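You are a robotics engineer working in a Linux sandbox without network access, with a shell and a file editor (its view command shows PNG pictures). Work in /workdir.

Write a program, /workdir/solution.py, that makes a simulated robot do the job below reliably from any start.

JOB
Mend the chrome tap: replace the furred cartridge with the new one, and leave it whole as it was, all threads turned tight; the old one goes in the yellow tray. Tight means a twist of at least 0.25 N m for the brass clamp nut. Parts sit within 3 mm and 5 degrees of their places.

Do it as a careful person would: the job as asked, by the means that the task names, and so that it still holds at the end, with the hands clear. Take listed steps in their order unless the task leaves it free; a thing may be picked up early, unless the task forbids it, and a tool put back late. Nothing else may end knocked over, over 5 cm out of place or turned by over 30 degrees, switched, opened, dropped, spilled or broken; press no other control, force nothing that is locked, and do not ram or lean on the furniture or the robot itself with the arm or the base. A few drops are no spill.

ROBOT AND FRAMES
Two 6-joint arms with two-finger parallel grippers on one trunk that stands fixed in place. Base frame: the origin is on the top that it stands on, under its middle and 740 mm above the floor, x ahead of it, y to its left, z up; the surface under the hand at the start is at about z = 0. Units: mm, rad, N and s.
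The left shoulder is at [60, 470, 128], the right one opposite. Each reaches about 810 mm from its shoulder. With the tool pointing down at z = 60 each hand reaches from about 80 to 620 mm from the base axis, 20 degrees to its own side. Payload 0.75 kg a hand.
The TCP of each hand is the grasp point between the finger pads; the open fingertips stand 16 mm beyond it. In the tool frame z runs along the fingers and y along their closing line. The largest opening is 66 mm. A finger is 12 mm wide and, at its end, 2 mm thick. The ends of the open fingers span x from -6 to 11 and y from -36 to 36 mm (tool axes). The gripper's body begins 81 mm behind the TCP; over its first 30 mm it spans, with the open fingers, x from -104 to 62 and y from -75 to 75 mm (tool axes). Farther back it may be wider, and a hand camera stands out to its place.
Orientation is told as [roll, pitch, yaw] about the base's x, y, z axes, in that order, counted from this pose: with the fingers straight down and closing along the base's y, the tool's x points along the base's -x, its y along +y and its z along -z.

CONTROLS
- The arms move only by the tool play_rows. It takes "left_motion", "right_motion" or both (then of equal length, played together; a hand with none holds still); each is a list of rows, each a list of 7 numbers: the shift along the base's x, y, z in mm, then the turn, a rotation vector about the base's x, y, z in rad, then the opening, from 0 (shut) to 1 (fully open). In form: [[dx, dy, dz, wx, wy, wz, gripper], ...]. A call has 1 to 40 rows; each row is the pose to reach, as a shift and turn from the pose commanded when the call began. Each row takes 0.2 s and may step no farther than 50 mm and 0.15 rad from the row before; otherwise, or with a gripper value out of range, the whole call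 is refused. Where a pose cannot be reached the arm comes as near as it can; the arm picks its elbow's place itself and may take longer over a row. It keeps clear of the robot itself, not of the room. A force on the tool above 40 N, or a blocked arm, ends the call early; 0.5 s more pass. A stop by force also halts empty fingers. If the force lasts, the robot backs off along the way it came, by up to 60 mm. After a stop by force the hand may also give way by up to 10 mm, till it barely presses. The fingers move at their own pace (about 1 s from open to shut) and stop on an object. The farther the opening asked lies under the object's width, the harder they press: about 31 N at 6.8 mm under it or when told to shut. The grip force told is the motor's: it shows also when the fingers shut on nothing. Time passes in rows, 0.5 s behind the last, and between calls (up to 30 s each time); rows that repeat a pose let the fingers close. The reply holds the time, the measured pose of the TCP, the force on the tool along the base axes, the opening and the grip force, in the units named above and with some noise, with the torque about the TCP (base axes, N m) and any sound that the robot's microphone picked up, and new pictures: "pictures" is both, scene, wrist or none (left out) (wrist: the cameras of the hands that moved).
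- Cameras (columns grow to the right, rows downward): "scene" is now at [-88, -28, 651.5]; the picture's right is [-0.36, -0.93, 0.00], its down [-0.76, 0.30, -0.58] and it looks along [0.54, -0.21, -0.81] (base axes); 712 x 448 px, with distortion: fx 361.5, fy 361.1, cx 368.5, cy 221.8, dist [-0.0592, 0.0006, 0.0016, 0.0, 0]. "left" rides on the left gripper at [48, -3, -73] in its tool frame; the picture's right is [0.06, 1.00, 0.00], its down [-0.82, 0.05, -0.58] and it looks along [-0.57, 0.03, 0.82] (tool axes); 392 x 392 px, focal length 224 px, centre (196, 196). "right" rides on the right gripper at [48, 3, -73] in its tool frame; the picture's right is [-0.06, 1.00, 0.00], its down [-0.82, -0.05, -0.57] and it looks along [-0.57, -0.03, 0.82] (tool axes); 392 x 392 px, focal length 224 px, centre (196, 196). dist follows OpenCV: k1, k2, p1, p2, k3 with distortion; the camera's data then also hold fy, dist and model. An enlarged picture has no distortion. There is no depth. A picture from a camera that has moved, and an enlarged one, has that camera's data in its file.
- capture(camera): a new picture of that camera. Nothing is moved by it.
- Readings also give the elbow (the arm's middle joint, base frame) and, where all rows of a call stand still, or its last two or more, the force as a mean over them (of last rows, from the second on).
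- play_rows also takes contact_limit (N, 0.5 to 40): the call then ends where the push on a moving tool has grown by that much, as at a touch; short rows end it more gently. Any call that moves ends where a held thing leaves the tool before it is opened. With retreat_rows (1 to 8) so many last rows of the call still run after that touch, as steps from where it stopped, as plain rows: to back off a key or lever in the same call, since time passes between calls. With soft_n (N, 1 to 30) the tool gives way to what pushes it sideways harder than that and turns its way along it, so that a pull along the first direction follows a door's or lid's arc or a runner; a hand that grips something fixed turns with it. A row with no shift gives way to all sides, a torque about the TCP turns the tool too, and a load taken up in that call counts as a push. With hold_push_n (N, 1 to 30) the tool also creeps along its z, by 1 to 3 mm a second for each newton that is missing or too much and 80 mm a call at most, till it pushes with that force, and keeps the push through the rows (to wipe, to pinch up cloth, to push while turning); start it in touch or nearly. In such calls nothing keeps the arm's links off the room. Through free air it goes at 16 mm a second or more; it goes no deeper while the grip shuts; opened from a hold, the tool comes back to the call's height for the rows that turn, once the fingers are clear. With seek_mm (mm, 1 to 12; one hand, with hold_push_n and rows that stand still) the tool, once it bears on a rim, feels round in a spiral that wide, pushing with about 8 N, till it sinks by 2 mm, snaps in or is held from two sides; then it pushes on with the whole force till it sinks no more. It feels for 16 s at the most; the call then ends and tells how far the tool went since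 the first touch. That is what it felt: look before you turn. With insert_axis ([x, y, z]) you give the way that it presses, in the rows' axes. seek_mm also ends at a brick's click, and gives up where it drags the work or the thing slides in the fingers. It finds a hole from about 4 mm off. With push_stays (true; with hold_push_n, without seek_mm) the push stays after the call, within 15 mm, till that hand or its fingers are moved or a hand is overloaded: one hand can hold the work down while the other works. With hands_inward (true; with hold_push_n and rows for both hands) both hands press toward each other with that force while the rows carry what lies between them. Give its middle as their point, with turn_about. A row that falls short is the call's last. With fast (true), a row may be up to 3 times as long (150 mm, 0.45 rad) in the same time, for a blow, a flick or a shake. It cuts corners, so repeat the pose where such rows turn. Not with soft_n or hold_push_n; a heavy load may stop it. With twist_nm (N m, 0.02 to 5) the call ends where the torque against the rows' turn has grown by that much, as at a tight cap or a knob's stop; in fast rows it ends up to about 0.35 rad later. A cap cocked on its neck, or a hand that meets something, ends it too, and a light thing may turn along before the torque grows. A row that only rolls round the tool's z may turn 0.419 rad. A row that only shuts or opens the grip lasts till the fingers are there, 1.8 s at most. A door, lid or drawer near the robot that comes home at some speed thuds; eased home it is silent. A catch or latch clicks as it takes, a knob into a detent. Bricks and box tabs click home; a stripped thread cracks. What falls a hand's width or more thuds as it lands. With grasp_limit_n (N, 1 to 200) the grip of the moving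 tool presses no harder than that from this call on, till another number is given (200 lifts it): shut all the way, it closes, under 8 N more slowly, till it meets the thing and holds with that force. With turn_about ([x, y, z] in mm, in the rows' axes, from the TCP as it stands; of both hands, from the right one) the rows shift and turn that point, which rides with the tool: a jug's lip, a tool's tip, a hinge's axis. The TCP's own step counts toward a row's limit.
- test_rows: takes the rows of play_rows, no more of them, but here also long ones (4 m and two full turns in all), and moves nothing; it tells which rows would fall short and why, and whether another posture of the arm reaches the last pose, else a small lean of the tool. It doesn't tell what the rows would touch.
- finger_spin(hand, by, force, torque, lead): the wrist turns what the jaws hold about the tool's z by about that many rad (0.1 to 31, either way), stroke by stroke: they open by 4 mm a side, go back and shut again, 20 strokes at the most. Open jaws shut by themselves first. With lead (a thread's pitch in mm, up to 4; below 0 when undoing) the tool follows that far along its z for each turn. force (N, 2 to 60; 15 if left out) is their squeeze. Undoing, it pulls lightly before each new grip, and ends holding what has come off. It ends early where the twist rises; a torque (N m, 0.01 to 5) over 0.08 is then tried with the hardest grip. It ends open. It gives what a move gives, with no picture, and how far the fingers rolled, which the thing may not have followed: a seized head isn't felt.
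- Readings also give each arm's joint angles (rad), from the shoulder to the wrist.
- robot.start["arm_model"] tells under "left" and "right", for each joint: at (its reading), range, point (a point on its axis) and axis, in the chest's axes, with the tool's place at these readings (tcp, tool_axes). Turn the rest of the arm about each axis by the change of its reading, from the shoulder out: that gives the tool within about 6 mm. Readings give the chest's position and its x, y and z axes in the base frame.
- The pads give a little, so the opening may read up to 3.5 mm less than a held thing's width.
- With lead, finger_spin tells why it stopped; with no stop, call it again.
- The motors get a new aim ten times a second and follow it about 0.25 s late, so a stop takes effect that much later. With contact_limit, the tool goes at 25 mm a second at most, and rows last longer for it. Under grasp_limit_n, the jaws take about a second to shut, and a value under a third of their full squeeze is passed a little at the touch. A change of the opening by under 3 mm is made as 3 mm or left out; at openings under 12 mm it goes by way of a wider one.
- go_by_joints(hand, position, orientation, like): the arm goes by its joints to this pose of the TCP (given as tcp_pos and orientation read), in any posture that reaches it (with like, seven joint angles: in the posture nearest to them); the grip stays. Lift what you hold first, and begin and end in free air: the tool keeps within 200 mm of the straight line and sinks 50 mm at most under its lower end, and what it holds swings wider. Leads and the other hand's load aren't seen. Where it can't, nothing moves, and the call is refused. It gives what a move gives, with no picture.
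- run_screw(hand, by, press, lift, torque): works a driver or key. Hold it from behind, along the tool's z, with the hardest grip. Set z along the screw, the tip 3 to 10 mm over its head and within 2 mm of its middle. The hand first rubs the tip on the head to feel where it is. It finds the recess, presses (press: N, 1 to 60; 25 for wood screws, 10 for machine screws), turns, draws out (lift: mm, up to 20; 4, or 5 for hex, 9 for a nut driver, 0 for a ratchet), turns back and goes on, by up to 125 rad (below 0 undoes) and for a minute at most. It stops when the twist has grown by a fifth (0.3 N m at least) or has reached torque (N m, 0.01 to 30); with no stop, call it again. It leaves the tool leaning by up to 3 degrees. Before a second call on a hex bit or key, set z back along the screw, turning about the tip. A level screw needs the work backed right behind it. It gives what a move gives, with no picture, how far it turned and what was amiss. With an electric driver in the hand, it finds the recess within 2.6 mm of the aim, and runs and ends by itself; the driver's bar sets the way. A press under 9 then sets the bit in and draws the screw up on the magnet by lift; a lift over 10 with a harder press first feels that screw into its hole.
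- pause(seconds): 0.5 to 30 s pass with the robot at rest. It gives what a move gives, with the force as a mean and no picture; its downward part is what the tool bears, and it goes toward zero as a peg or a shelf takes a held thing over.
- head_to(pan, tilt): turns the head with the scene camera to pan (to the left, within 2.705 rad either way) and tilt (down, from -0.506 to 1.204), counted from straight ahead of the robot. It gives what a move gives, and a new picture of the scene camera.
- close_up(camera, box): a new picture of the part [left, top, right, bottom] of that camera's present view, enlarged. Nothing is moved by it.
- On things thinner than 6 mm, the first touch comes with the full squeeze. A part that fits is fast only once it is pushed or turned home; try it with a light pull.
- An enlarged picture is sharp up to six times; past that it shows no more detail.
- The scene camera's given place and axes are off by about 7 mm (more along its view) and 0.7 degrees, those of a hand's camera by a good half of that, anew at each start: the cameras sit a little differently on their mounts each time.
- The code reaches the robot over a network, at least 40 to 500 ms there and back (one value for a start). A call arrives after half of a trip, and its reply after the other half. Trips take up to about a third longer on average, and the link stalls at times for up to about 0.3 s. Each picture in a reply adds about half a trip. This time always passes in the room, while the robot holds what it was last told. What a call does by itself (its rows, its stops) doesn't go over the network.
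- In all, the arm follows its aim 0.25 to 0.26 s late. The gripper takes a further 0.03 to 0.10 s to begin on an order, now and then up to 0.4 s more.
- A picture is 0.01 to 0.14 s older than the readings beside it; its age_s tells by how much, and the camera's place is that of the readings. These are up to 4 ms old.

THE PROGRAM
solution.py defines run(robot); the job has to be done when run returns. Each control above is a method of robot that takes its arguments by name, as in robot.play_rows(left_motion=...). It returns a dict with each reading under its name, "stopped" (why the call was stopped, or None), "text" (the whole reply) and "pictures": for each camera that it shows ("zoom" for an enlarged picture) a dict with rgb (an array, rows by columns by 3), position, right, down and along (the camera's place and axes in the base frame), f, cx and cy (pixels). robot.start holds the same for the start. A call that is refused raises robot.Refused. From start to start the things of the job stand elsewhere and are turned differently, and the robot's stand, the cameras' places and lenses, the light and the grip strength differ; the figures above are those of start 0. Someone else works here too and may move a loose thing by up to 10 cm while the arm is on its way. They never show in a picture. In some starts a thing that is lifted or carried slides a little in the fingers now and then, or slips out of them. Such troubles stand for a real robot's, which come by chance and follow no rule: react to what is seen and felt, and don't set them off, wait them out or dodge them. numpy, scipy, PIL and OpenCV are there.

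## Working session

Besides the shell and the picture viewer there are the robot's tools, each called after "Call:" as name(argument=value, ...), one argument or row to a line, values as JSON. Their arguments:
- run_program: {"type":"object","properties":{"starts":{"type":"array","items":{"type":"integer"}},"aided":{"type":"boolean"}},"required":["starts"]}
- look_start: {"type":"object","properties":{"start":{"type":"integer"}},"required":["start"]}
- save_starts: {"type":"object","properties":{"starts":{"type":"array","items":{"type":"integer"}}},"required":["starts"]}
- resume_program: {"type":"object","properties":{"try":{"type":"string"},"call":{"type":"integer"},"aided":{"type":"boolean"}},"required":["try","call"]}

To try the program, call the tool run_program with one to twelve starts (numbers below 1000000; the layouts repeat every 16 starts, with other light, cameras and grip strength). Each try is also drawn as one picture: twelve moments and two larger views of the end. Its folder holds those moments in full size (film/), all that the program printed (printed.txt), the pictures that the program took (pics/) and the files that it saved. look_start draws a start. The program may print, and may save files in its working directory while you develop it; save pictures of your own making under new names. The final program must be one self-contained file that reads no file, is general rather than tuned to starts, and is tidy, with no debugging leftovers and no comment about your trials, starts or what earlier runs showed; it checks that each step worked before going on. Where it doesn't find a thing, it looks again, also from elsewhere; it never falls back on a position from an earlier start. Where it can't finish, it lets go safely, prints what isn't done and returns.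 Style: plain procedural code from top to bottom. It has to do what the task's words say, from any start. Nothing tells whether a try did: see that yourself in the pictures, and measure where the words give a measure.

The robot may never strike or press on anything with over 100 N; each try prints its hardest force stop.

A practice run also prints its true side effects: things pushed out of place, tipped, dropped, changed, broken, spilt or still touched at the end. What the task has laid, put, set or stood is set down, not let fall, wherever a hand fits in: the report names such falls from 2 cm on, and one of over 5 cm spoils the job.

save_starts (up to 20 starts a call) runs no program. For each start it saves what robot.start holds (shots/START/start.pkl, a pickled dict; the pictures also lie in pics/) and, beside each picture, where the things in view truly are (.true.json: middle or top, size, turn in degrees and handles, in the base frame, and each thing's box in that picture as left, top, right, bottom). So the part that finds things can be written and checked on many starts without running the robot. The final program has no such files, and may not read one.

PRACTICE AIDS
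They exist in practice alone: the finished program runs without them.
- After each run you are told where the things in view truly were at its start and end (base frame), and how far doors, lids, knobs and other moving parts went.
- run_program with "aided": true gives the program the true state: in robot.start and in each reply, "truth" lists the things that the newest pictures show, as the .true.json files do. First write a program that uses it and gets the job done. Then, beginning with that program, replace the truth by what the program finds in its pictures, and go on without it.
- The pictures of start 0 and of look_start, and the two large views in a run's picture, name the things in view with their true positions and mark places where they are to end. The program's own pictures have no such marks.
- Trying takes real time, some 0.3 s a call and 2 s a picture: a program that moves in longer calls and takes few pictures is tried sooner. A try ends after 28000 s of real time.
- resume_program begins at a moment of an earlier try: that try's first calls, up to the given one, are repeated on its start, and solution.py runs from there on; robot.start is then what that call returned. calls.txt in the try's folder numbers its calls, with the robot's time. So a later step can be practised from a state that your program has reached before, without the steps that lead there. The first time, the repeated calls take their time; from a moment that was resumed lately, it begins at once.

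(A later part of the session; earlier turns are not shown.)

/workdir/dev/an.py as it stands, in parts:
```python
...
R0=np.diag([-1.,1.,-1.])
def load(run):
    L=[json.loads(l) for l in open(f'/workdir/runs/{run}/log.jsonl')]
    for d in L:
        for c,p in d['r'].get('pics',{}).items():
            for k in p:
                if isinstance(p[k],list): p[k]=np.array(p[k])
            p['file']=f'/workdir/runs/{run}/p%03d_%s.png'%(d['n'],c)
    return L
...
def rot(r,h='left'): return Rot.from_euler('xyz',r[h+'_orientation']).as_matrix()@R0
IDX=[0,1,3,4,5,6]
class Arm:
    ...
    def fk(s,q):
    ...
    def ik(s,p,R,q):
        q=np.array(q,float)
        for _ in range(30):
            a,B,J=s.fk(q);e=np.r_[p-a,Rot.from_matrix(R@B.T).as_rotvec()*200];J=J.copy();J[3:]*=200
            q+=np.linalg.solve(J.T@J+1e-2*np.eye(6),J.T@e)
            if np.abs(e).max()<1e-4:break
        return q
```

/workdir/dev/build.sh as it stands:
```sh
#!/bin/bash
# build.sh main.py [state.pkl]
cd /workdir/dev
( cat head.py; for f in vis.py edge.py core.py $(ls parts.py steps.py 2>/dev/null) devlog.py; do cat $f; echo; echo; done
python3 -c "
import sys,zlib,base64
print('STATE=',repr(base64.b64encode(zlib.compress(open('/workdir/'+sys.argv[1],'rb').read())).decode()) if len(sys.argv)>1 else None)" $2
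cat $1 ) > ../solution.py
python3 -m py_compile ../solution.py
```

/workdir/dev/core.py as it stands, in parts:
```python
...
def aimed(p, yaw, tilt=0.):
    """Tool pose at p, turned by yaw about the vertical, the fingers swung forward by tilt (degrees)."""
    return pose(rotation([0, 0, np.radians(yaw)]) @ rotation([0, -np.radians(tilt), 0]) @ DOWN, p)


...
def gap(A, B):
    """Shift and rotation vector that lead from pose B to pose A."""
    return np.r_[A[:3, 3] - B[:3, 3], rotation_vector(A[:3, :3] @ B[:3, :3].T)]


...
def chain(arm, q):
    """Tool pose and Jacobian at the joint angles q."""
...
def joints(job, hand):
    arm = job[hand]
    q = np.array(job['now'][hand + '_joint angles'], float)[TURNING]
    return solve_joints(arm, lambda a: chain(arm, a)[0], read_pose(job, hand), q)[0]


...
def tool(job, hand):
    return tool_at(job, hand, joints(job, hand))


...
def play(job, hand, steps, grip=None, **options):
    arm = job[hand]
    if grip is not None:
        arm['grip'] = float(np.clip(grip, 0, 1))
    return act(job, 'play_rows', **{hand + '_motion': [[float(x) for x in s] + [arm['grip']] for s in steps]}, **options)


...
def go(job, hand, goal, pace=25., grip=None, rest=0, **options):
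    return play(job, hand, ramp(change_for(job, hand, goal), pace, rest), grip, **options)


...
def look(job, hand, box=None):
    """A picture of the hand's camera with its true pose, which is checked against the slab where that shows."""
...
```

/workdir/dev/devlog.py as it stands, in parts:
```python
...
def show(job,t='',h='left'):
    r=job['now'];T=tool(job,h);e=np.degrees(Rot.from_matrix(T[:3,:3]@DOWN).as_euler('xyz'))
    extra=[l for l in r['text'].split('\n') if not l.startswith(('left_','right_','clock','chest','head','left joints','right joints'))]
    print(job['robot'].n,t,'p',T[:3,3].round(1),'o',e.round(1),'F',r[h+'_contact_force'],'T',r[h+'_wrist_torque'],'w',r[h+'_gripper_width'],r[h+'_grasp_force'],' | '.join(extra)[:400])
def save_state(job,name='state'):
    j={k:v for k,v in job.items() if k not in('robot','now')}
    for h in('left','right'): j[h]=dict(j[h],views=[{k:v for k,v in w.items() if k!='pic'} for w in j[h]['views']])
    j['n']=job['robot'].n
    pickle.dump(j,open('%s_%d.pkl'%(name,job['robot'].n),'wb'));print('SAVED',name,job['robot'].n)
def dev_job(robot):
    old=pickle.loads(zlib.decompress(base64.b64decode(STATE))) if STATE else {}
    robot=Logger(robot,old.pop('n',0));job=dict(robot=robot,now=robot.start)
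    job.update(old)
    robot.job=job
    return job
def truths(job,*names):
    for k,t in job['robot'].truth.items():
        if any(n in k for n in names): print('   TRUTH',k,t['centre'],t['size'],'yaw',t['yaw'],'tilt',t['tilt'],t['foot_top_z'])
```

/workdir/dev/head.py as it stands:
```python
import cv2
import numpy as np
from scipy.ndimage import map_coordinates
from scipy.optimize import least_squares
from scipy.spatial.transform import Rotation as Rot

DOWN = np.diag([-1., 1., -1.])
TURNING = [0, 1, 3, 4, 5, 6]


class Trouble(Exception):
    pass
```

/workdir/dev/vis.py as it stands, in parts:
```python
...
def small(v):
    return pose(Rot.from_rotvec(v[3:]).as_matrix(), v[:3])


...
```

View /workdir/pics/a.png

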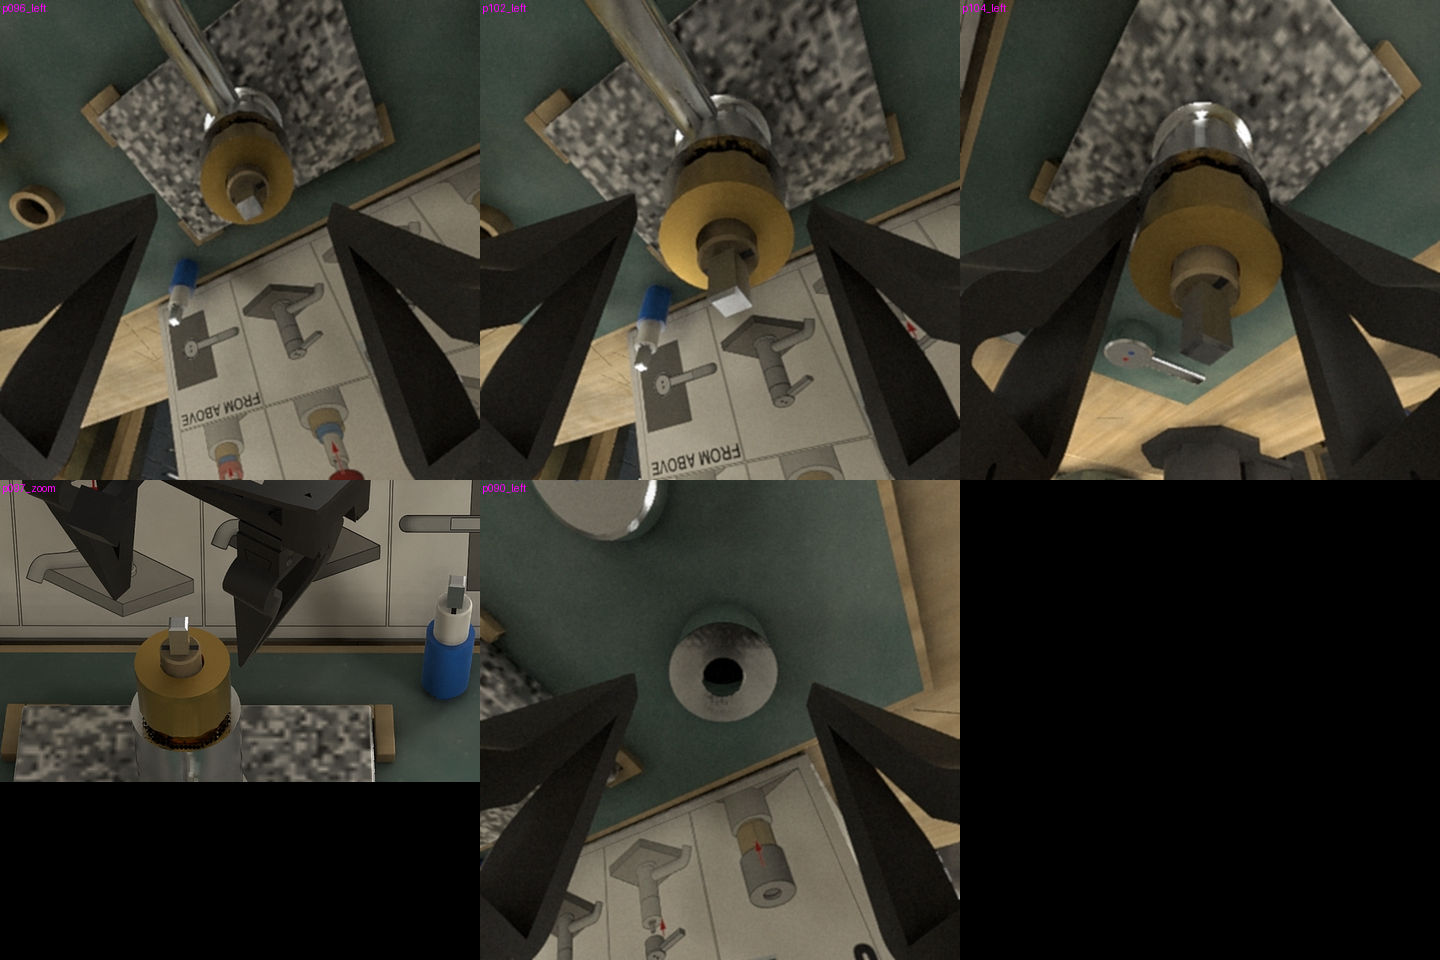

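```bash
cd /workdir/dev
cat > t10.py <<'E'
from an import *
L=load('010_start2');A=Arm(L[0]['r'])
GIVE=np.array([5,5.3,8.3,30,16,30])
def lag(r,q):
    p,R,J=A.fk(q);Jw=J[:3]+np.cross(J[3:].T,-199.7*R[:,2]).T
    return -GIVE*(Jw.T@r['left_contact_force']/1000+J[3:].T@r['left_wrist_torque'])
r=L[0]['r'];q=np.array(r['left_joint angles'])[IDX];print(lag(r,q), r['left_tcp_pos'],r['left_orientation'])
p=np.array(r['left_tcp_pos']);R=R0.copy()
print(A.fk(q+lag(r,q)/1000)[0])
for d in L[1:]:
    r=d['r']
    if d['call']=='play_rows' and 'left_motion' in d['kw']:
        m=np.array(d['kw']['left_motion'][-1]);p=p+m[:3];R=Rot.from_rotvec(m[3:6]).as_matrix()@R
    if 'left_tcp_pos' not in r: continue
    q=np.array(r['left_joint angles'])[IDX]
    qc=A.ik(p,R,q);qm=A.ik(np.array(r['left_tcp_pos']),rot(r),q)
    print(d['n'],d['call'][:5],'cmd',(qc*1000).round()[[1,2,4]],'q',(q*1000).round()[[1,2,4]],'qm',(qm*1000).round()[[1,2,4]],'cmd-q',((qc-qm)*1000).round()[[1,2,4]],'lag',lag(r,q).round()[[1,2,4]],(p-r['left_tcp_pos']).round(1))
E
python3 t10.py
```

```text
[ 0.481 -1.038  0.157  0.415 -0.584  0.894] [259.6, 646.9, 282.2] [-0.012, 0.016, 0.002]
[259.8   646.746 282.139]
4 play_ cmd [-291. 1696. 1738.] q [-279. 1684. 1756.] qm [-278. 1685. 1756.] cmd-q [-13.  11. -18.] lag [-0. -1.  2.] [-0.2  0.2  0. ]
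5 play_ cmd [ 116. 1386. 1629.] q [ 117. 1396. 1637.] qm [ 118. 1393. 1640.] cmd-q [ -2.  -7. -10.] lag [  5. -11.   4.] [-0.6 -3.6  3.1]
6 play_ cmd [ 752.  595. 1776.] q [ 750.  614. 1782.] qm [ 750.  613. 1783.] cmd-q [  2. -18.  -7.] lag [10. -2.  4.] [-0.8 -4.2  4.4]
7 pause cmd [ 752.  595. 1776.] q [ 752.  607. 1784.] qm [ 753.  607. 1784.] cmd-q [ -1. -12.  -8.] lag [ 4. -1. -0.] [-0.7 -3.6  3.9]
8 pause cmd [ 752.  595. 1776.] q [ 752.  607. 1784.] qm [ 752.  608. 1784.] cmd-q [ -0. -13.  -8.] lag [ 3. -1. -1.] [-0.6 -3.6  4. ]
9 pause cmd [ 752.  595. 1776.] q [ 752.  607. 1784.] qm [ 753.  608. 1784.] cmd-q [ -1. -12.  -8.] lag [ 6.  2. -0.] [-0.6 -3.5  4.1]
10 pause cmd [ 752.  595. 1776.] q [ 754.  607. 1784.] qm [ 753.  609. 1783.] cmd-q [ -1. -14.  -7.] lag [ 5.  1. -1.] [-0.4 -3.4  4.4]
11 pause cmd [ 752.  595. 1776.] q [ 754.  607. 1784.] qm [ 754.  607. 1783.] cmd-q [ -2. -12.  -7.] lag [ 5.  2. -1.] [-0.4 -3.2  4.6]
12 pause cmd [ 752.  595. 1776.] q [ 756.  606. 1784.] qm [ 757.  602. 1787.] cmd-q [ -5.  -7. -11.] lag [ 4.  1. -0.] [-0.3 -3.1  4.8]
13 play_ cmd [ 752.  595. 1776.] q [ 756.  606. 1784.] qm [ 757.  603. 1786.] cmd-q [ -5.  -8. -11.] lag [4. 2. 0.] [-0.2 -3.1  4.9]
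14 play_ cmd [ 752.  595. 1776.] q [ 756.  606. 1784.] qm [ 757.  603. 1786.] cmd-q [ -5.  -8. -11.] lag [ 5.  2. -0.] [-0.2 -3.1  4.9]
15 play_ cmd [ 752.  595. 1776.] q [ 756.  606. 1784.] qm [ 757.  604. 1786.] cmd-q [ -5.  -8. -10.] lag [ 5.  2. -0.] [-0.2 -3.1  5. ]
16 play_ cmd [ 752.  595. 1776.] q [ 756.  606. 1784.] qm [ 757.  604. 1786.] cmd-q [ -5.  -8. -10.] lag [ 3.  1. -1.] [-0.2 -3.1  5. ]
17 play_ cmd [ 752.  600. 1776.] q [ 756.  614. 1778.] qm [ 756.  613. 1780.] cmd-q [ -4. -13.  -4.] lag [-0.  3. -2.] [-0.2 -2.5  6. ]
18 play_ cmd [ 752.  606. 1776.] q [ 763.  604. 1789.] qm [ 765.  599. 1793.] cmd-q [-13.   7. -17.] lag [12. -0.  5.] [-0.8 -2.2  5.2]
19 play_ cmd [ 752.  611. 1776.] q [ 763.  604. 1789.] qm [ 763.  603. 1789.] cmd-q [-11.   8. -13.] lag [ 2.  2. -4.] [-0.9 -1.5  3.7]
20 play_ cmd [ 752.  616. 1776.] q [ 770.  599. 1796.] qm [ 772.  592. 1801.] cmd-q [-21.  23. -25.] lag [ 5.  4. -1.] [-0.5 -1.1  4.4]
21 play_ cmd [ 752.  620. 1776.] q [ 770.  613. 1789.] qm [ 770.  612. 1791.] cmd-q [-18.   9. -15.] lag [-3.  3. -5.] [-0.5 -1.2  7.4]
22 play_ cmd [ 752.  626. 1776.] q [ 770.  613. 1796.] qm [ 771.  610. 1797.] cmd-q [-19.  15. -21.] lag [ 6. -3.  4.] [-0.2 -1.4  5.9]
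23 play_ cmd [ 752.  630. 1776.] q [ 771.  609. 1799.] qm [ 773.  606. 1802.] cmd-q [-21.  25. -26.] lag [ 5.  7. -5.] [-0.5 -1.   4.2]
24 play_ cmd [ 752.  635. 1776.] q [ 771.  623. 1796.] qm [ 774.  619. 1798.] cmd-q [-22.  17. -22.] lag [ 0. -6.  4.] [-0.4 -1.4  7.1]
25 play_ cmd [ 752.  640. 1776.] q [ 773.  621. 1796.] qm [ 774.  619. 1798.] cmd-q [-22.  21. -22.] lag [3. 0. 1.] [-0.5 -0.7  5.7]
26 play_ cmd [ 752.  635. 1776.] q [ 775.  613. 1803.] qm [ 775.  612. 1804.] cmd-q [-23.  24. -28.] lag [12. -1.  5.] [-0.2 -1.5  5.6]
27 play_ cmd [ 752.  631. 1776.] q [ 777.  611. 1796.] qm [ 776.  611. 1797.] cmd-q [-24.  20. -21.] lag [ 1.  6. -5.] [-0.4 -0.6  7.2]
28 play_ cmd [ 752.  626. 1776.] q [ 775.  600. 1803.] qm [ 774.  603. 1801.] cmd-q [-23.  23. -26.] lag [ 6. -5.  4.] [ 0.  -1.1  5.5]
29 play_ cmd [ 752.  621. 1776.] q [ 780.  585. 1812.] qm [ 782.  582. 1814.] cmd-q [-31.  39. -38.] lag [ 9. -2.  5.] [-0.3 -1.3  5.2]
30 play_ cmd [ 751.  616. 1776.] q [ 784.  586. 1803.] qm [ 783.  585. 1805.] cmd-q [-32.  31. -30.] lag [-3.  0. -3.] [-0.3 -0.6  7.9]
31 play_ cmd [ 751.  611. 1775.] q [ 784.  588. 1799.] qm [ 785.  585. 1802.] cmd-q [-33.  27. -26.] lag [-7.  2. -4.] [-0.4 -0.5 10.2]
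32 play_ cmd [ 751.  606. 1775.] q [ 782.  581. 1805.] qm [ 781.  582. 1804.] cmd-q [-30.  24. -29.] lag [ 2. -5.  5.] [-0.4 -1.5  9. ]
33 play_ cmd [ 751.  601. 1775.] q [ 782.  579. 1803.] qm [ 782.  579. 1803.] cmd-q [-31.  23. -28.] lag [ 3. -2.  4.] [-0.2 -1.4 10. ]
34 play_ cmd [ 751.  597. 1775.] q [ 782.  578. 1798.] qm [ 783.  576. 1799.] cmd-q [-32.  21. -24.] lag [-4.  0. -2.] [-0.  -0.8 11.1]
35 play_ cmd [ 756.  597. 1775.] q [ 782.  592. 1785.] qm [ 783.  590. 1786.] cmd-q [-27.   8. -11.] lag [-7. -4.  0.] [ 0.  -0.2 12.3]
36 play_ cmd [ 761.  598. 1774.] q [ 782.  576. 1799.] qm [ 785.  571. 1802.] cmd-q [-25.  27. -28.] lag [ 6. -2.  4.] [ 0.2 -0.9  5.4]
37 play_ cmd [ 765.  599. 1774.] q [ 784.  576. 1798.] qm [ 783.  575. 1798.] cmd-q [-18.  24. -24.] lag [ 7.  3. -5.] [ 0.2 -0.9  2.8]
38 play_ cmd [ 770.  599. 1774.] q [ 789.  576. 1798.] qm [ 790.  572. 1800.] cmd-q [-20.  27. -26.] lag [ 9.  3. -3.] [ 0.1 -0.9  3.1]
39 play_ cmd [ 775.  599. 1774.] q [ 796.  576. 1798.] qm [ 797.  573. 1800.] cmd-q [-22.  26. -25.] lag [ 5. -3.  4.] [-0.1 -0.9  4.3]
40 play_ cmd [ 780.  599. 1774.] q [ 805.  572. 1799.] qm [ 806.  570. 1802.] cmd-q [-26.  30. -28.] lag [ 9. -2.  4.] [-0.3 -0.8  5.4]
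41 play_ cmd [ 785.  600. 1774.] q [ 805.  588. 1792.] qm [ 802.  593. 1788.] cmd-q [-17.   7. -15.] lag [ 4. -3.  5.] [-0.1 -1.6  7.5]
42 play_ cmd [ 789.  600. 1773.] q [ 806.  590. 1787.] qm [ 806.  589. 1789.] cmd-q [-16.  12. -15.] lag [-1.  2. -5.] [-0.3 -1.1  5.3]
43 play_ cmd [ 794.  601. 1773.] q [ 810.  588. 1792.] qm [ 810.  588. 1793.] cmd-q [-16.  12. -19.] lag [ 7. -4.  5.] [-0.1 -1.8  4.7]
44 play_ cmd [ 789.  600. 1773.] q [ 820.  559. 1810.] qm [ 822.  555. 1813.] cmd-q [-33.  46. -39.] lag [ 8. -3.  5.] [-0.2 -0.7  4.5]
45 play_ cmd [ 785.  600. 1774.] q [ 822.  564. 1805.] qm [ 823.  561. 1806.] cmd-q [-38.  39. -33.] lag [-1.  2.  0.] [0.5 0.1 9.5]
46 play_ cmd [ 780.  599. 1774.] q [ 822.  564. 1805.] qm [ 824.  559. 1807.] cmd-q [-44.  40. -33.] lag [-5.  0. -3.] [ 0.5  0.3 12.2]
47 play_ cmd [ 775.  598. 1774.] q [ 822.  564. 1806.] qm [ 822.  562. 1808.] cmd-q [-46.  36. -33.] lag [-9. -7.  5.] [ 0.6 -0.2 14.7]
48 play_ cmd [ 771.  597. 1775.] q [ 820.  571. 1801.] qm [ 821.  569. 1804.] cmd-q [-49.  29. -29.] lag [-17.  -2.  -5.] [-0.  -0.5 18.6]
49 play_ cmd [ 767.  596. 1776.] q [ 812.  574. 1798.] qm [ 809.  580. 1795.] cmd-q [-42.  16. -19.] lag [-17.  -2.  -5.] [-0.2 -0.5 18.2]
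50 play_ cmd [ 763.  594. 1776.] q [ 808.  571. 1803.] qm [ 808.  571. 1804.] cmd-q [-45.  24. -28.] lag [-12. -11.   5.] [-0.1 -0.9 17.7]
51 play_ cmd [ 758.  593. 1777.] q [ 803.  576. 1796.] qm [ 803.  576. 1797.] cmd-q [-45.  18. -21.] lag [-17. -10.   4.] [-0.2 -0.3 19.3]
52 play_ cmd [ 754.  592. 1777.] q [ 801.  532. 1824.] qm [ 802.  533. 1824.] cmd-q [-48.  59. -46.] lag [-1.  0. -2.] [-0.2  0.4  8.8]
```

```bash
cd /workdir/dev; cat > parts.py <<'E'
GIVE = np.array([5, 5.3, 8.3, 30, 16, 30]) / 1000


def lag(job, hand, q):
    """How far each joint trails its aim, as the motors' torques tell."""
    T, J = chain(job[hand], q)
    at_wrist = J[:3] + np.cross(J[3:].T, -199.7 * T[:3, 2]).T
    return -GIVE * (at_wrist.T @ job['now'][hand + '_contact_force'] / 1000 + J[3:].T @ job['now'][hand + '_wrist_torque'])


def roll(job, hand, angle, rise=0., pace=.4, grip=None, rest=0, **options):
    """Turn the last joint alone, anticlockwise from above, and rise meanwhile."""
    q = joints(job, hand)
    axis = -chain(job[hand], q + lag(job, hand, q))[0][:3, 2]
    n = int(np.ceil(abs(angle) / pace))
    return play(job, hand, [np.r_[axis * rise, axis * angle] * min(1, (i + 1) / n) for i in range(n + rest)], grip, **options)


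def settle(job, hand, goal, within=1., times=4, pace=25., **options):
    for _ in range(times):
        go(job, hand, goal, pace, **options)
        miss = gap(goal, tool(job, hand))
        if np.linalg.norm(miss[:2]) < within and abs(miss[2]) < 2 * within:
            break
    return miss
E
cat > e8.py <<'E'
def run(robot):
    job=dev_job(robot);arm=job['left']
    off=small(np.r_[arm['errors'][18:20],0,0,0,0]);arm['errors'][18:20]=0;arm['mount']=off@arm['mount']
    def sh(t=''):
        show(job,t);print('      J',job['now']['left_joint angles'],(lag(job,'left',joints(job,'left'))*1000).round())
    settle(job,'left',aimed([0,0,131],-35,0),pace=5);sh()
    for k in range(5):
        roll(job,'left',-2.4-joints(job,'left')[5],rest=1);sh('back')
        yaw=np.degrees(Rot.from_matrix(tool(job,'left')[:3,:3]@DOWN).as_euler('xyz'))[2]
        settle(job,'left',aimed([0,0,131+k],yaw,0),pace=5,times=2);sh('settled')
        play(job,'left',[np.zeros(6)],0);sh('shut')
        for i in range(3):
            roll(job,'left',1.6,.5);sh('turned');look(job,'left');truths(job,'nut','ring')
        save_state(job)
        play(job,'left',[np.zeros(6)],.9);sh('open')
E
./build.sh e8.py runs/012_start2/state_102.pkl
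```

```text
(no output)
```

Call:
resume_program(
  try="012_start2",
  call=102,
  aided=true,
)

```text
start 2: the program ran to its end; ended at 180 s after 59 calls; force stops 0; side effects: none; picture: runs/013_start2/film.png
truly, at the start (base frame, mm): new cartridge middle [485.0, -90.0, 49.0], turned -7.0 degrees; chrome shroud middle [390.0, 40.0, 120.0], turned -90.0 degrees; chrome tap lever middle [357.0, 40.0, 152.0], turned -90.0 degrees; yellow tray top [250.0, -175.0, 13.0], turned -90.0 degrees; yellow tray middle [250.0, -175.0, 24.0], turned -90.0 degrees; mixer tap body middle [344.0, 40.0, 62.0], turned -90.0 degrees; green work shorts middle [111.0, 795.0, 33.0], its own corners (two of the hem, then the upper outer ends) [[59.0, 803.0, 1.0], [64.0, 686.0, 1.0], [172.0, 672.0, 3.0], [199.0, 821.0, 3.0]], the middle of its top edge [127.0, 716.0, 1.0], 18% lying open; plumbing job board middle [350.0, 40.0, 14.0], turned -90.0 degrees; tap leaflet middle [620.0, 40.0, 133.0], turned -90.0 degrees
truly, at the end (base frame, mm): new cartridge middle [485.0, -90.0, 49.0], turned -7.0 degrees; brass clamp nut middle [388.0, 42.0, 124.0], turned -164.0 degrees; chrome shroud middle [420.0, 239.0, 28.0], turned -90.0 degrees; chrome tap lever middle [296.0, 239.0, 22.0], turned -89.0 degrees; furred cartridge middle [389.0, 41.0, 118.0], turned -87.0 degrees; yellow tray top [250.0, -175.0, 13.0], turned -90.0 degrees; mixer tap body middle [342.0, 42.0, 62.0], turned -90.0 degrees; plumbing job board middle [350.0, 40.0, 14.0], turned -90.0 degrees; tap leaflet middle [620.0, 40.0, 133.0], turned -90.0 degrees; yellow tray middle [250.0, -175.0, 24.0], turned -90.0 degrees
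1.5 139.5] o [-0.4 -1.6 85.6] F [-7.5, 8.0, -6.5] T [-0.32, -0.14, 0.05] w 40.0 33.0 
      J [0.885, 0.719, 0.0, 0.766, 0.059, 1.7, 2.391] [ -2.  -5. -11.  -3.   5.  -1.]
   TRUTH brass clamp nut [388.0, 44.0, 128.0] [42.0, 42.0, 27.0] yaw -77.0 tilt 1 [114.0, 142.0]
   TRUTH red thrust ring [388.0, 43.0, 125.0] [32.0, 32.0, 9.0] yaw -82.0 tilt 1 [120.0, 129.0]
SAVED state 149
150 open p [  0.5   1.2 140.5] o [-0.4 -1.5 86.2] F [-7.4, 9.0, -5.0] T [-0.19, -0.26, 0.02] w 58.9 0.0 
      J [0.885, 0.719, 0.0, 0.763, 0.059, 1.702, 2.402] [ 0.  0. -7.  2.  5. -0.]
151 back p [  1.2   0.2 135.8] o [ -4.2  -0.3 171.2] F [17.1, -19.1, 5.3] T [0.25, 0.18, -0.01] w 58.9 0.0 
      J [0.894, 0.775, 0.0, 0.679, 0.031, 1.77, -2.393] [  4. -14.   3.   0.  -5.   0.]
153 settled p [ -0.6  -0.7 135.4] o [ -0.2   0.1 171.2] F [13.4, -17.0, 3.7] T [0.3, 0.12, 0.0] w 58.9 0.0 
      J [0.881, 0.707, 0.0, 0.799, 0.079, 1.662, -2.4] [ -1. -15.   3.   3.  -5.  -1.]
154 shut p [ -0.4   0.  134.6] o [  0.1   0.2 171.2] F [14.6, -17.3, 3.8] T [0.29, 0.17, 0.0] w 40.6 33.2 
      J [0.88, 0.7, 0.0, 0.817, 0.08, 1.648, -2.4] [  1. -16.   4.   2.  -5.  -1.]
155 turned p [ -1.1   1.1 144.5] o [  0.8   0.7 -97.5] F [-5.3, 5.6, -3.9] T [-0.03, 0.0, 0.05] w 40.6 32.7 
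      J [0.885, 0.7, 0.0, 0.784, 0.063, 1.684, -0.803] [-1. -2. -8. -0.  0. -1.]
   TRUTH brass clamp nut [387.0, 45.0, 134.0] [42.0, 42.0, 27.0] yaw 14.0 tilt 1 [120.0, 148.0]
   TRUTH red thrust ring [388.0, 44.0, 125.0] [32.0, 32.0, 9.0] yaw -76.0 tilt 2 [120.0, 130.0]
157 turned p [ -0.    0.6 147.2] o [ 2.1 -0.7 -5.6] F [-13.4, 14.7, -7.0] T [-0.24, -0.15, 0.01] w 40.6 32.8 
      J [0.888, 0.723, 0.0, 0.733, 0.051, 1.726, 0.801] [-3.  5. -9. -1.  4.  0.]
   TRUTH brass clamp nut [386.0, 44.0, 136.0] [42.0, 42.0, 27.0] yaw 105.0 tilt 2 [122.0, 151.0]
   TRUTH red thrust ring [387.0, 43.0, 125.0] [32.0, 32.0, 9.0] yaw 14.0 tilt 2 [120.0, 130.0]
159 turned p [  1.1   1.5 147.7] o [-0.9 -3.3 86.5] F [-11.9, 14.9, -5.9] T [-0.25, -0.07, -0.02] w 40.6 32.8 
      J [0.894, 0.75, 0.0, 0.681, 0.033, 1.77, 2.409] [ 0.  7. -6. -3.  4.  1.]
   TRUTH brass clamp nut [389.0, 42.0, 137.0] [42.0, 42.0, 27.0] yaw -163.0 tilt 4 [122.0, 152.0]
   TRUTH red thrust ring [388.0, 42.0, 125.0] [32.0, 32.0, 9.0] yaw 103.0 tilt 0 [120.0, 129.0]
SAVED state 160
161 open p [  0.9   1.7 147.5] o [-1.1 -3.3 86.4] F [4.6, -5.3, 4.5] T [0.18, 0.21, -0.02] w 59.6 0.1 
      J [0.895, 0.75, 0.0, 0.681, 0.031, 1.766, 2.409] [ 1.  3.  6. -2. -4.  0.]
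```

```bash
cd /workdir; grep -v "^      J" runs/013_start2/printed.txt | sed 's/\[42.0, 42.0, 27.0\]//; s/\[32.0, 32.0, 9.0\]//; s/   TRUTH//' | cut -c1-200
```

```text
106  p [  0.8  -1.5 133.8] o [ -0.2  -0.5 -35.1] F [11.0, -12.9, 2.5] T [0.28, 0.1, 0.01] w 65.7 0.0 
107 back p [ -2.3  -1.7 138.9] o [  0.5  -0.7 171.8] F [-12.4, 14.2, -6.0] T [-0.27, -0.14, 0.03] w 65.7 0.1 
109 settled p [  0.2   0.3 124.8] o [ -0.4  -0.4 171.6] F [8.4, -9.9, 4.2] T [0.22, 0.25, -0.06] w 65.7 0.3 
110 shut p [  0.1   0.  123.6] o [ -0.4  -0.3 171.6] F [7.6, -11.1, 3.5] T [0.08, 0.24, 0.02] w 40.7 32.7 
111 turned p [  1.   -1.4 124. ] o [  0.3   1.4 -97.2] F [-6.3, 7.4, -3.9] T [-0.32, 0.04, -0.03] w 40.6 32.3 
 brass clamp nut [390.0, 40.0, 120.0]  yaw 2.0 tilt 0 [106.0, 133.0]
113 turned p [  1.4   0.  124.2] o [ 1.9 -0.4 -5.2] F [-8.1, 10.0, -5.4] T [-0.8, -0.15, 0.0] w 40.2 31.2 
 brass clamp nut [390.0, 41.0, 120.0]  yaw 97.0 tilt 0 [107.0, 134.0]
115 turned p [  0.   -0.5 124.6] o [-0.6 -3.5 86.1] F [-7.6, 10.0, -3.5] T [-0.44, 0.35, -0.07] w 40.0 30.3 
 brass clamp nut [389.0, 41.0, 121.0]  yaw -170.0 tilt 0 [107.0, 134.0]
SAVED state 116
117 open p [  0.7   1.1 124.8] o [-0.6 -4.  86.7] F [5.1, -6.1, 1.4] T [-0.28, -0.07, -0.03] w 58.9 0.0 
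118 back p [  0.7   0.5 116.4] o [ -6.9  -0.4 170.6] F [13.9, -17.8, 2.0] T [0.16, 0.06, -0.01] w 58.9 0.1 
120 settled p [ -0.6  -0.1 133.4] o [  0.1   0.2 170.5] F [12.9, -16.4, 3.5] T [0.25, 0.16, -0.03] w 58.9 0.0 
121 shut p [  0.4   0.3 133.4] o [  0.2   0.2 170.6] F [-2.4, 2.6, -1.9] T [-0.26, -0.02, 0.02] w 40.0 33.1 
122 turned p [  0.4  -1.1 133.7] o [  0.5   2.1 -98.3] F [-4.6, 5.5, -5.8] T [-0.33, 0.3, -0.06] w 40.0 33.3 
 brass clamp nut [390.0, 41.0, 121.0]  yaw -81.0 tilt 0 [107.0, 134.0]
124 turned p [  0.6  -0.4 135. ] o [ 3.  -0.9 -6.3] F [-11.4, 15.8, -15.9] T [-0.83, -0.12, -0.06] w 40.2 32.9 
 brass clamp nut [390.0, 41.0, 121.0]  yaw 10.0 tilt 0 [108.0, 135.0]
126 turned p [  0.7  -0.5 135. ] o [-1.2 -3.  85.1] F [7.9, -8.8, -3.2] T [0.34, 0.66, -0.03] w 40.0 33.3 
 brass clamp nut [390.0, 41.0, 122.0]  yaw 101.0 tilt 0 [108.0, 135.0]
SAVED state 127
128 open p [  0.7  -0.1 135.3] o [-1.3 -3.2 85.7] F [2.4, -2.1, -4.1] T [-0.28, -0.12, -0.02] w 58.9 0.0 
129 back p [  1.9  -0.5 134.9] o [ -4.9   1.3 170.8] F [16.1, -20.4, 3.8] T [0.19, 0.23, 0.0] w 58.9 0.1 
131 settled p [ -0.6   0.8 132.6] o [  0.2  -0.1 171. ] F [15.2, -17.9, 3.2] T [0.3, 0.13, 0.0] w 58.9 0.1 
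132 shut p [ -1.    0.4 132.4] o [  0.4  -0.2 170.8] F [-2.5, 1.4, -5.5] T [-0.16, -0.2, 0.04] w 40.5 33.4 
133 turned p [ -1.   -2.1 133.3] o [  0.1   0.4 -98.4] F [-8.5, 11.1, -11.7] T [-0.48, -0.2, -0.04] w 40.0 33.3 
 brass clamp nut [388.0, 42.0, 122.0]  yaw -172.0 tilt 0 [109.0, 136.0]
135 turned p [  3.4  -1.3 133.7] o [ 0.5  0.2 -6.3] F [3.0, -3.1, -3.4] T [-0.52, 0.02, -0.01] w 40.0 32.9 
 brass clamp nut [388.0, 42.0, 123.0]  yaw -80.0 tilt 0 [109.0, 136.0]
137 turned p [  1.5   2.  134. ] o [ 0.1 -2.4 85.6] F [-12.3, 14.9, -8.9] T [-0.36, 0.28, -0.04] w 40.0 32.9 
 brass clamp nut [389.0, 42.0, 123.0]  yaw 11.0 tilt 0 [109.0, 136.0]
SAVED state 138
139 open p [  0.7   1.4 135.7] o [-0.3 -2.5 86. ] F [0.5, -0.1, -2.4] T [0.13, 0.21, -0.02] w 58.9 0.1 
140 back p [  2.    0.1 134.9] o [ -4.1   0.  171. ] F [13.6, -15.2, 2.7] T [0.2, 0.19, 0.0] w 58.9 0.0 
142 settled p [  0.5  -0.1 134.2] o [  0.1   0.  171.1] F [14.5, -16.8, 3.2] T [0.09, -0.03, 0.02] w 58.9 0.1 
143 shut p [  0.4   0.3 134. ] o [  0.2   0.1 171. ] F [15.0, -19.0, 3.5] T [0.48, 0.14, -0.02] w 40.3 32.9 
144 turned p [  0.5  -0.4 134.8] o [  0.2   0.2 -98. ] F [-0.7, 0.8, -5.7] T [-0.11, 0.15, -0.06] w 40.0 33.3 
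 brass clamp nut [388.0, 42.0, 123.0]  yaw 100.0 tilt 0 [110.0, 137.0]
146 turned p [  1.    0.4 135. ] o [ 0.3 -0.4 -6.3] F [7.7, -9.5, 0.2] T [0.05, -0.09, -0.05] w 40.0 32.6 
 brass clamp nut [388.0, 42.0, 124.0]  yaw -169.0 tilt 0 [110.0, 137.0]
148 turned p [  0.3   1.5 139.5] o [-0.4 -1.6 85.6] F [-7.5, 8.0, -6.5] T [-0.32, -0.14, 0.05] w 40.0 33.0 
 brass clamp nut [388.0, 44.0, 128.0]  yaw -77.0 tilt 1 [114.0, 142.0]
 red thrust ring [388.0, 43.0, 125.0]  yaw -82.0 tilt 1 [120.0, 129.0]
SAVED state 149
150 open p [  0.5   1.2 140.5] o [-0.4 -1.5 86.2] F [-7.4, 9.0, -5.0] T [-0.19, -0.26, 0.02] w 58.9 0.0 
151 back p [  1.2   0.2 135.8] o [ -4.2  -0.3 171.2] F [17.1, -19.1, 5.3] T [0.25, 0.18, -0.01] w 58.9 0.0 
153 settled p [ -0.6  -0.7 135.4] o [ -0.2   0.1 171.2] F [13.4, -17.0, 3.7] T [0.3, 0.12, 0.0] w 58.9 0.0 
154 shut p [ -0.4   0.  134.6] o [  0.1   0.2 171.2] F [14.6, -17.3, 3.8] T [0.29, 0.17, 0.0] w 40.6 33.2 
155 turned p [ -1.1   1.1 144.5] o [  0.8   0.7 -97.5] F [-5.3, 5.6, -3.9] T [-0.03, 0.0, 0.05] w 40.6 32.7 
 brass clamp nut [387.0, 45.0, 134.0]  yaw 14.0 tilt 1 [120.0, 148.0]
 red thrust ring [388.0, 44.0, 125.0]  yaw -76.0 tilt 2 [120.0, 130.0]
157 turned p [ -0.    0.6 147.2] o [ 2.1 -0.7 -5.6] F [-13.4, 14.7, -7.0] T [-0.24, -0.15, 0.01] w 40.6 32.8 
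 brass clamp nut [386.0, 44.0, 136.0]  yaw 105.0 tilt 2 [122.0, 151.0]
 red thrust ring [387.0, 43.0, 125.0]  yaw 14.0 tilt 2 [120.0, 130.0]
159 turned p [  1.1   1.5 147.7] o [-0.9 -3.3 86.5] F [-11.9, 14.9, -5.9] T [-0.25, -0.07, -0.02] w 40.6 32.8 
 brass clamp nut [389.0, 42.0, 137.0]  yaw -163.0 tilt 4 [122.0, 152.0]
 red thrust ring [388.0, 42.0, 125.0]  yaw 103.0 tilt 0 [120.0, 129.0]
SAVED state 160
161 open p [  0.9   1.7 147.5] o [-1.1 -3.3 86.4] F [4.6, -5.3, 4.5] T [0.18, 0.21, -0.02] w 59.6 0.1 
```

```bash
cd /workdir/dev
cat > t11.py <<'E'
from an import *
L=load('013_start2')
prev=None
for d in L:
    r=d['r']
    if d['call']!='play_rows': continue
    m=np.array(d['kw']['left_motion'][-1]);a=np.linalg.norm(m[3:6])
    z=rot(r)[:,2]
    if prev is not None and a>1: print(d['n'],'axis',-m[3:6]/a*np.sign(m[5]),'ang %.2f'%a,'z before',prev,'after',z,r['left_joint angles'])
    prev=z
import pickle
s=pickle.load(open('../shots/2/start.pkl','rb'));m=s['arm_model']['left'];print(m)
E
python3 t11.py
```

```text
107 axis [-0.068 -0.055 -0.996] ang 2.68 z before [-0.076 -0.041 -0.996] after [-0.095 -0.04  -0.995] [0.878, 0.721, 0.0, 0.763, 0.099, 1.688, -2.388]
111 axis [-0.081 -0.026 -0.996] ang 1.60 z before [-0.086 -0.026 -0.996] after [-0.074 -0.009 -0.997] [0.885, 0.738, 0.0, 0.782, 0.065, 1.662, -0.794]
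113 axis [-0.067 -0.007 -0.998] ang 1.60 z before [-0.074 -0.009 -0.997] after [-0.073  0.001 -0.997] [0.885, 0.742, 0.0, 0.773, 0.058, 1.674, 0.81]
115 axis [-0.069  0.014 -0.998] ang 1.60 z before [-0.073  0.001 -0.997] after [-0.066  0.03  -0.997] [0.895, 0.761, 0.0, 0.738, 0.035, 1.707, 2.412]
118 axis [-0.067  0.046 -0.997] ang 4.82 z before [-0.066  0.039 -0.997] after [-0.069  0.09  -0.994] [0.908, 0.817, 0.0, 0.667, -0.002, 1.772, -2.391]
122 axis [-0.073 -0.033 -0.997] ang 1.60 z before [-0.076 -0.036 -0.996] after [-0.065  0.005 -0.998] [0.892, 0.742, 0.0, 0.744, 0.045, 1.702, -0.81]
124 axis [-0.042 -0.002 -0.999] ang 1.60 z before [-0.065  0.005 -0.998] after [-0.059  0.02  -0.998] [0.895, 0.752, 0.0, 0.719, 0.035, 1.724, 0.799]
126 axis [-0.026 -0.002 -1.   ] ang 1.60 z before [-0.059  0.02  -0.998] after [-0.057  0.019 -0.998] [0.895, 0.747, 0.0, 0.73, 0.031, 1.716, 2.393]
129 axis [-0.042  0.011 -0.999] ang 4.80 z before [-0.055  0.023 -0.998] after [-0.047  0.051 -0.998] [0.904, 0.775, 0.0, 0.679, 0.003, 1.756, -2.389]
133 axis [-0.073 -0.054 -0.996] ang 1.60 z before [-0.084 -0.039 -0.996] after [-0.078 -0.025 -0.997] [0.885, 0.723, 0.0, 0.778, 0.075, 1.67, -0.817]
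135 axis [-0.055 -0.045 -0.997] ang 1.60 z before [-0.078 -0.025 -0.997] after [-0.081 -0.025 -0.996] [0.874, 0.728, 0.0, 0.768, 0.08, 1.681, 0.78]
137 axis [-0.065 -0.028 -0.998] ang 1.60 z before [-0.081 -0.025 -0.996] after [-0.076  0.01  -0.997] [0.885, 0.735, 0.0, 0.754, 0.054, 1.709, 2.389]
140 axis [-0.057 -0.005 -0.998] ang 4.80 z before [-0.071  0.009 -0.997] after [-0.068  0.039 -0.997] [0.895, 0.775, 0.0, 0.681, 0.03, 1.759, -2.395]
144 axis [-0.065 -0.061 -0.996] ang 1.60 z before [-0.076 -0.038 -0.996] after [-0.074 -0.031 -0.997] [0.88, 0.709, 0.0, 0.801, 0.077, 1.656, -0.817]
146 axis [-0.051 -0.05  -0.997] ang 1.60 z before [-0.074 -0.031 -0.997] after [-0.07  -0.03  -0.997] [0.88, 0.705, 0.0, 0.805, 0.073, 1.653, 0.785]
148 axis [-0.064 -0.043 -0.997] ang 1.60 z before [-0.07  -0.03  -0.997] after [-0.073 -0.004 -0.997] [0.885, 0.719, 0.0, 0.766, 0.059, 1.7, 2.391]
151 axis [-0.073 -0.008 -0.997] ang 4.80 z before [-0.072 -0.005 -0.997] after [-0.076  0.043 -0.996] [0.894, 0.775, 0.0, 0.679, 0.031, 1.77, -2.393]
155 axis [-0.068 -0.048 -0.997] ang 1.60 z before [-0.077 -0.033 -0.996] after [-0.066 -0.02  -0.998] [0.885, 0.7, 0.0, 0.784, 0.063, 1.684, -0.803]
157 axis [-0.06  -0.027 -0.998] ang 1.60 z before [-0.066 -0.02  -0.998] after [-0.065  0.001 -0.998] [0.888, 0.723, 0.0, 0.733, 0.051, 1.726, 0.801]
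159 axis [-0.064  0.001 -0.998] ang 1.60 z before [-0.065  0.001 -0.998] after [-0.063  0.028 -0.998] [0.894, 0.75, 0.0, 0.681, 0.033, 1.77, 2.409]
{'at': [-0.72449, -0.27855, 0.00017, 1.68529, -0.00157, 1.75475, -0.72344], 'range': [[-3.05433, 3.05433], [-1.81514, 1.22173], [0.0, 0.0], [0.03491, 3.10669], [-3.05433, 3.05433], [-1.8326, 2.19911], [-3.05433, 3.05433]], 'point': [[60.0, 470.0, -48.0], [60.0, 470.0, 0.0], [60.0, 470.0, 0.0], [41.1, 453.3, 304.8], [188.8, 584.0, 337.5], [262.7, 649.4, 353.9], [261.1, 648.2, 249.2]], 'axis': [[0.0, 0.0, -1.0], [-0.6627, 0.7489, 0.0], [0.0, 0.0, 0.0], [-0.6627, 0.7489, 0.0], [-0.7388, -0.6538, -0.1634], [-0.6629, 0.7487, 0.0016], [0.0159, 0.0119, 0.9998]], 'slides': [False, False, False, False, False, False, False], 'tcp': [259.6, 647.0, 154.2], 'tool_axes': [[-0.9999, -0.002, 0.0151], [-0.0022, 0.9999, -0.0119], [-0.0151, -0.0119, -0.9998]]}
```

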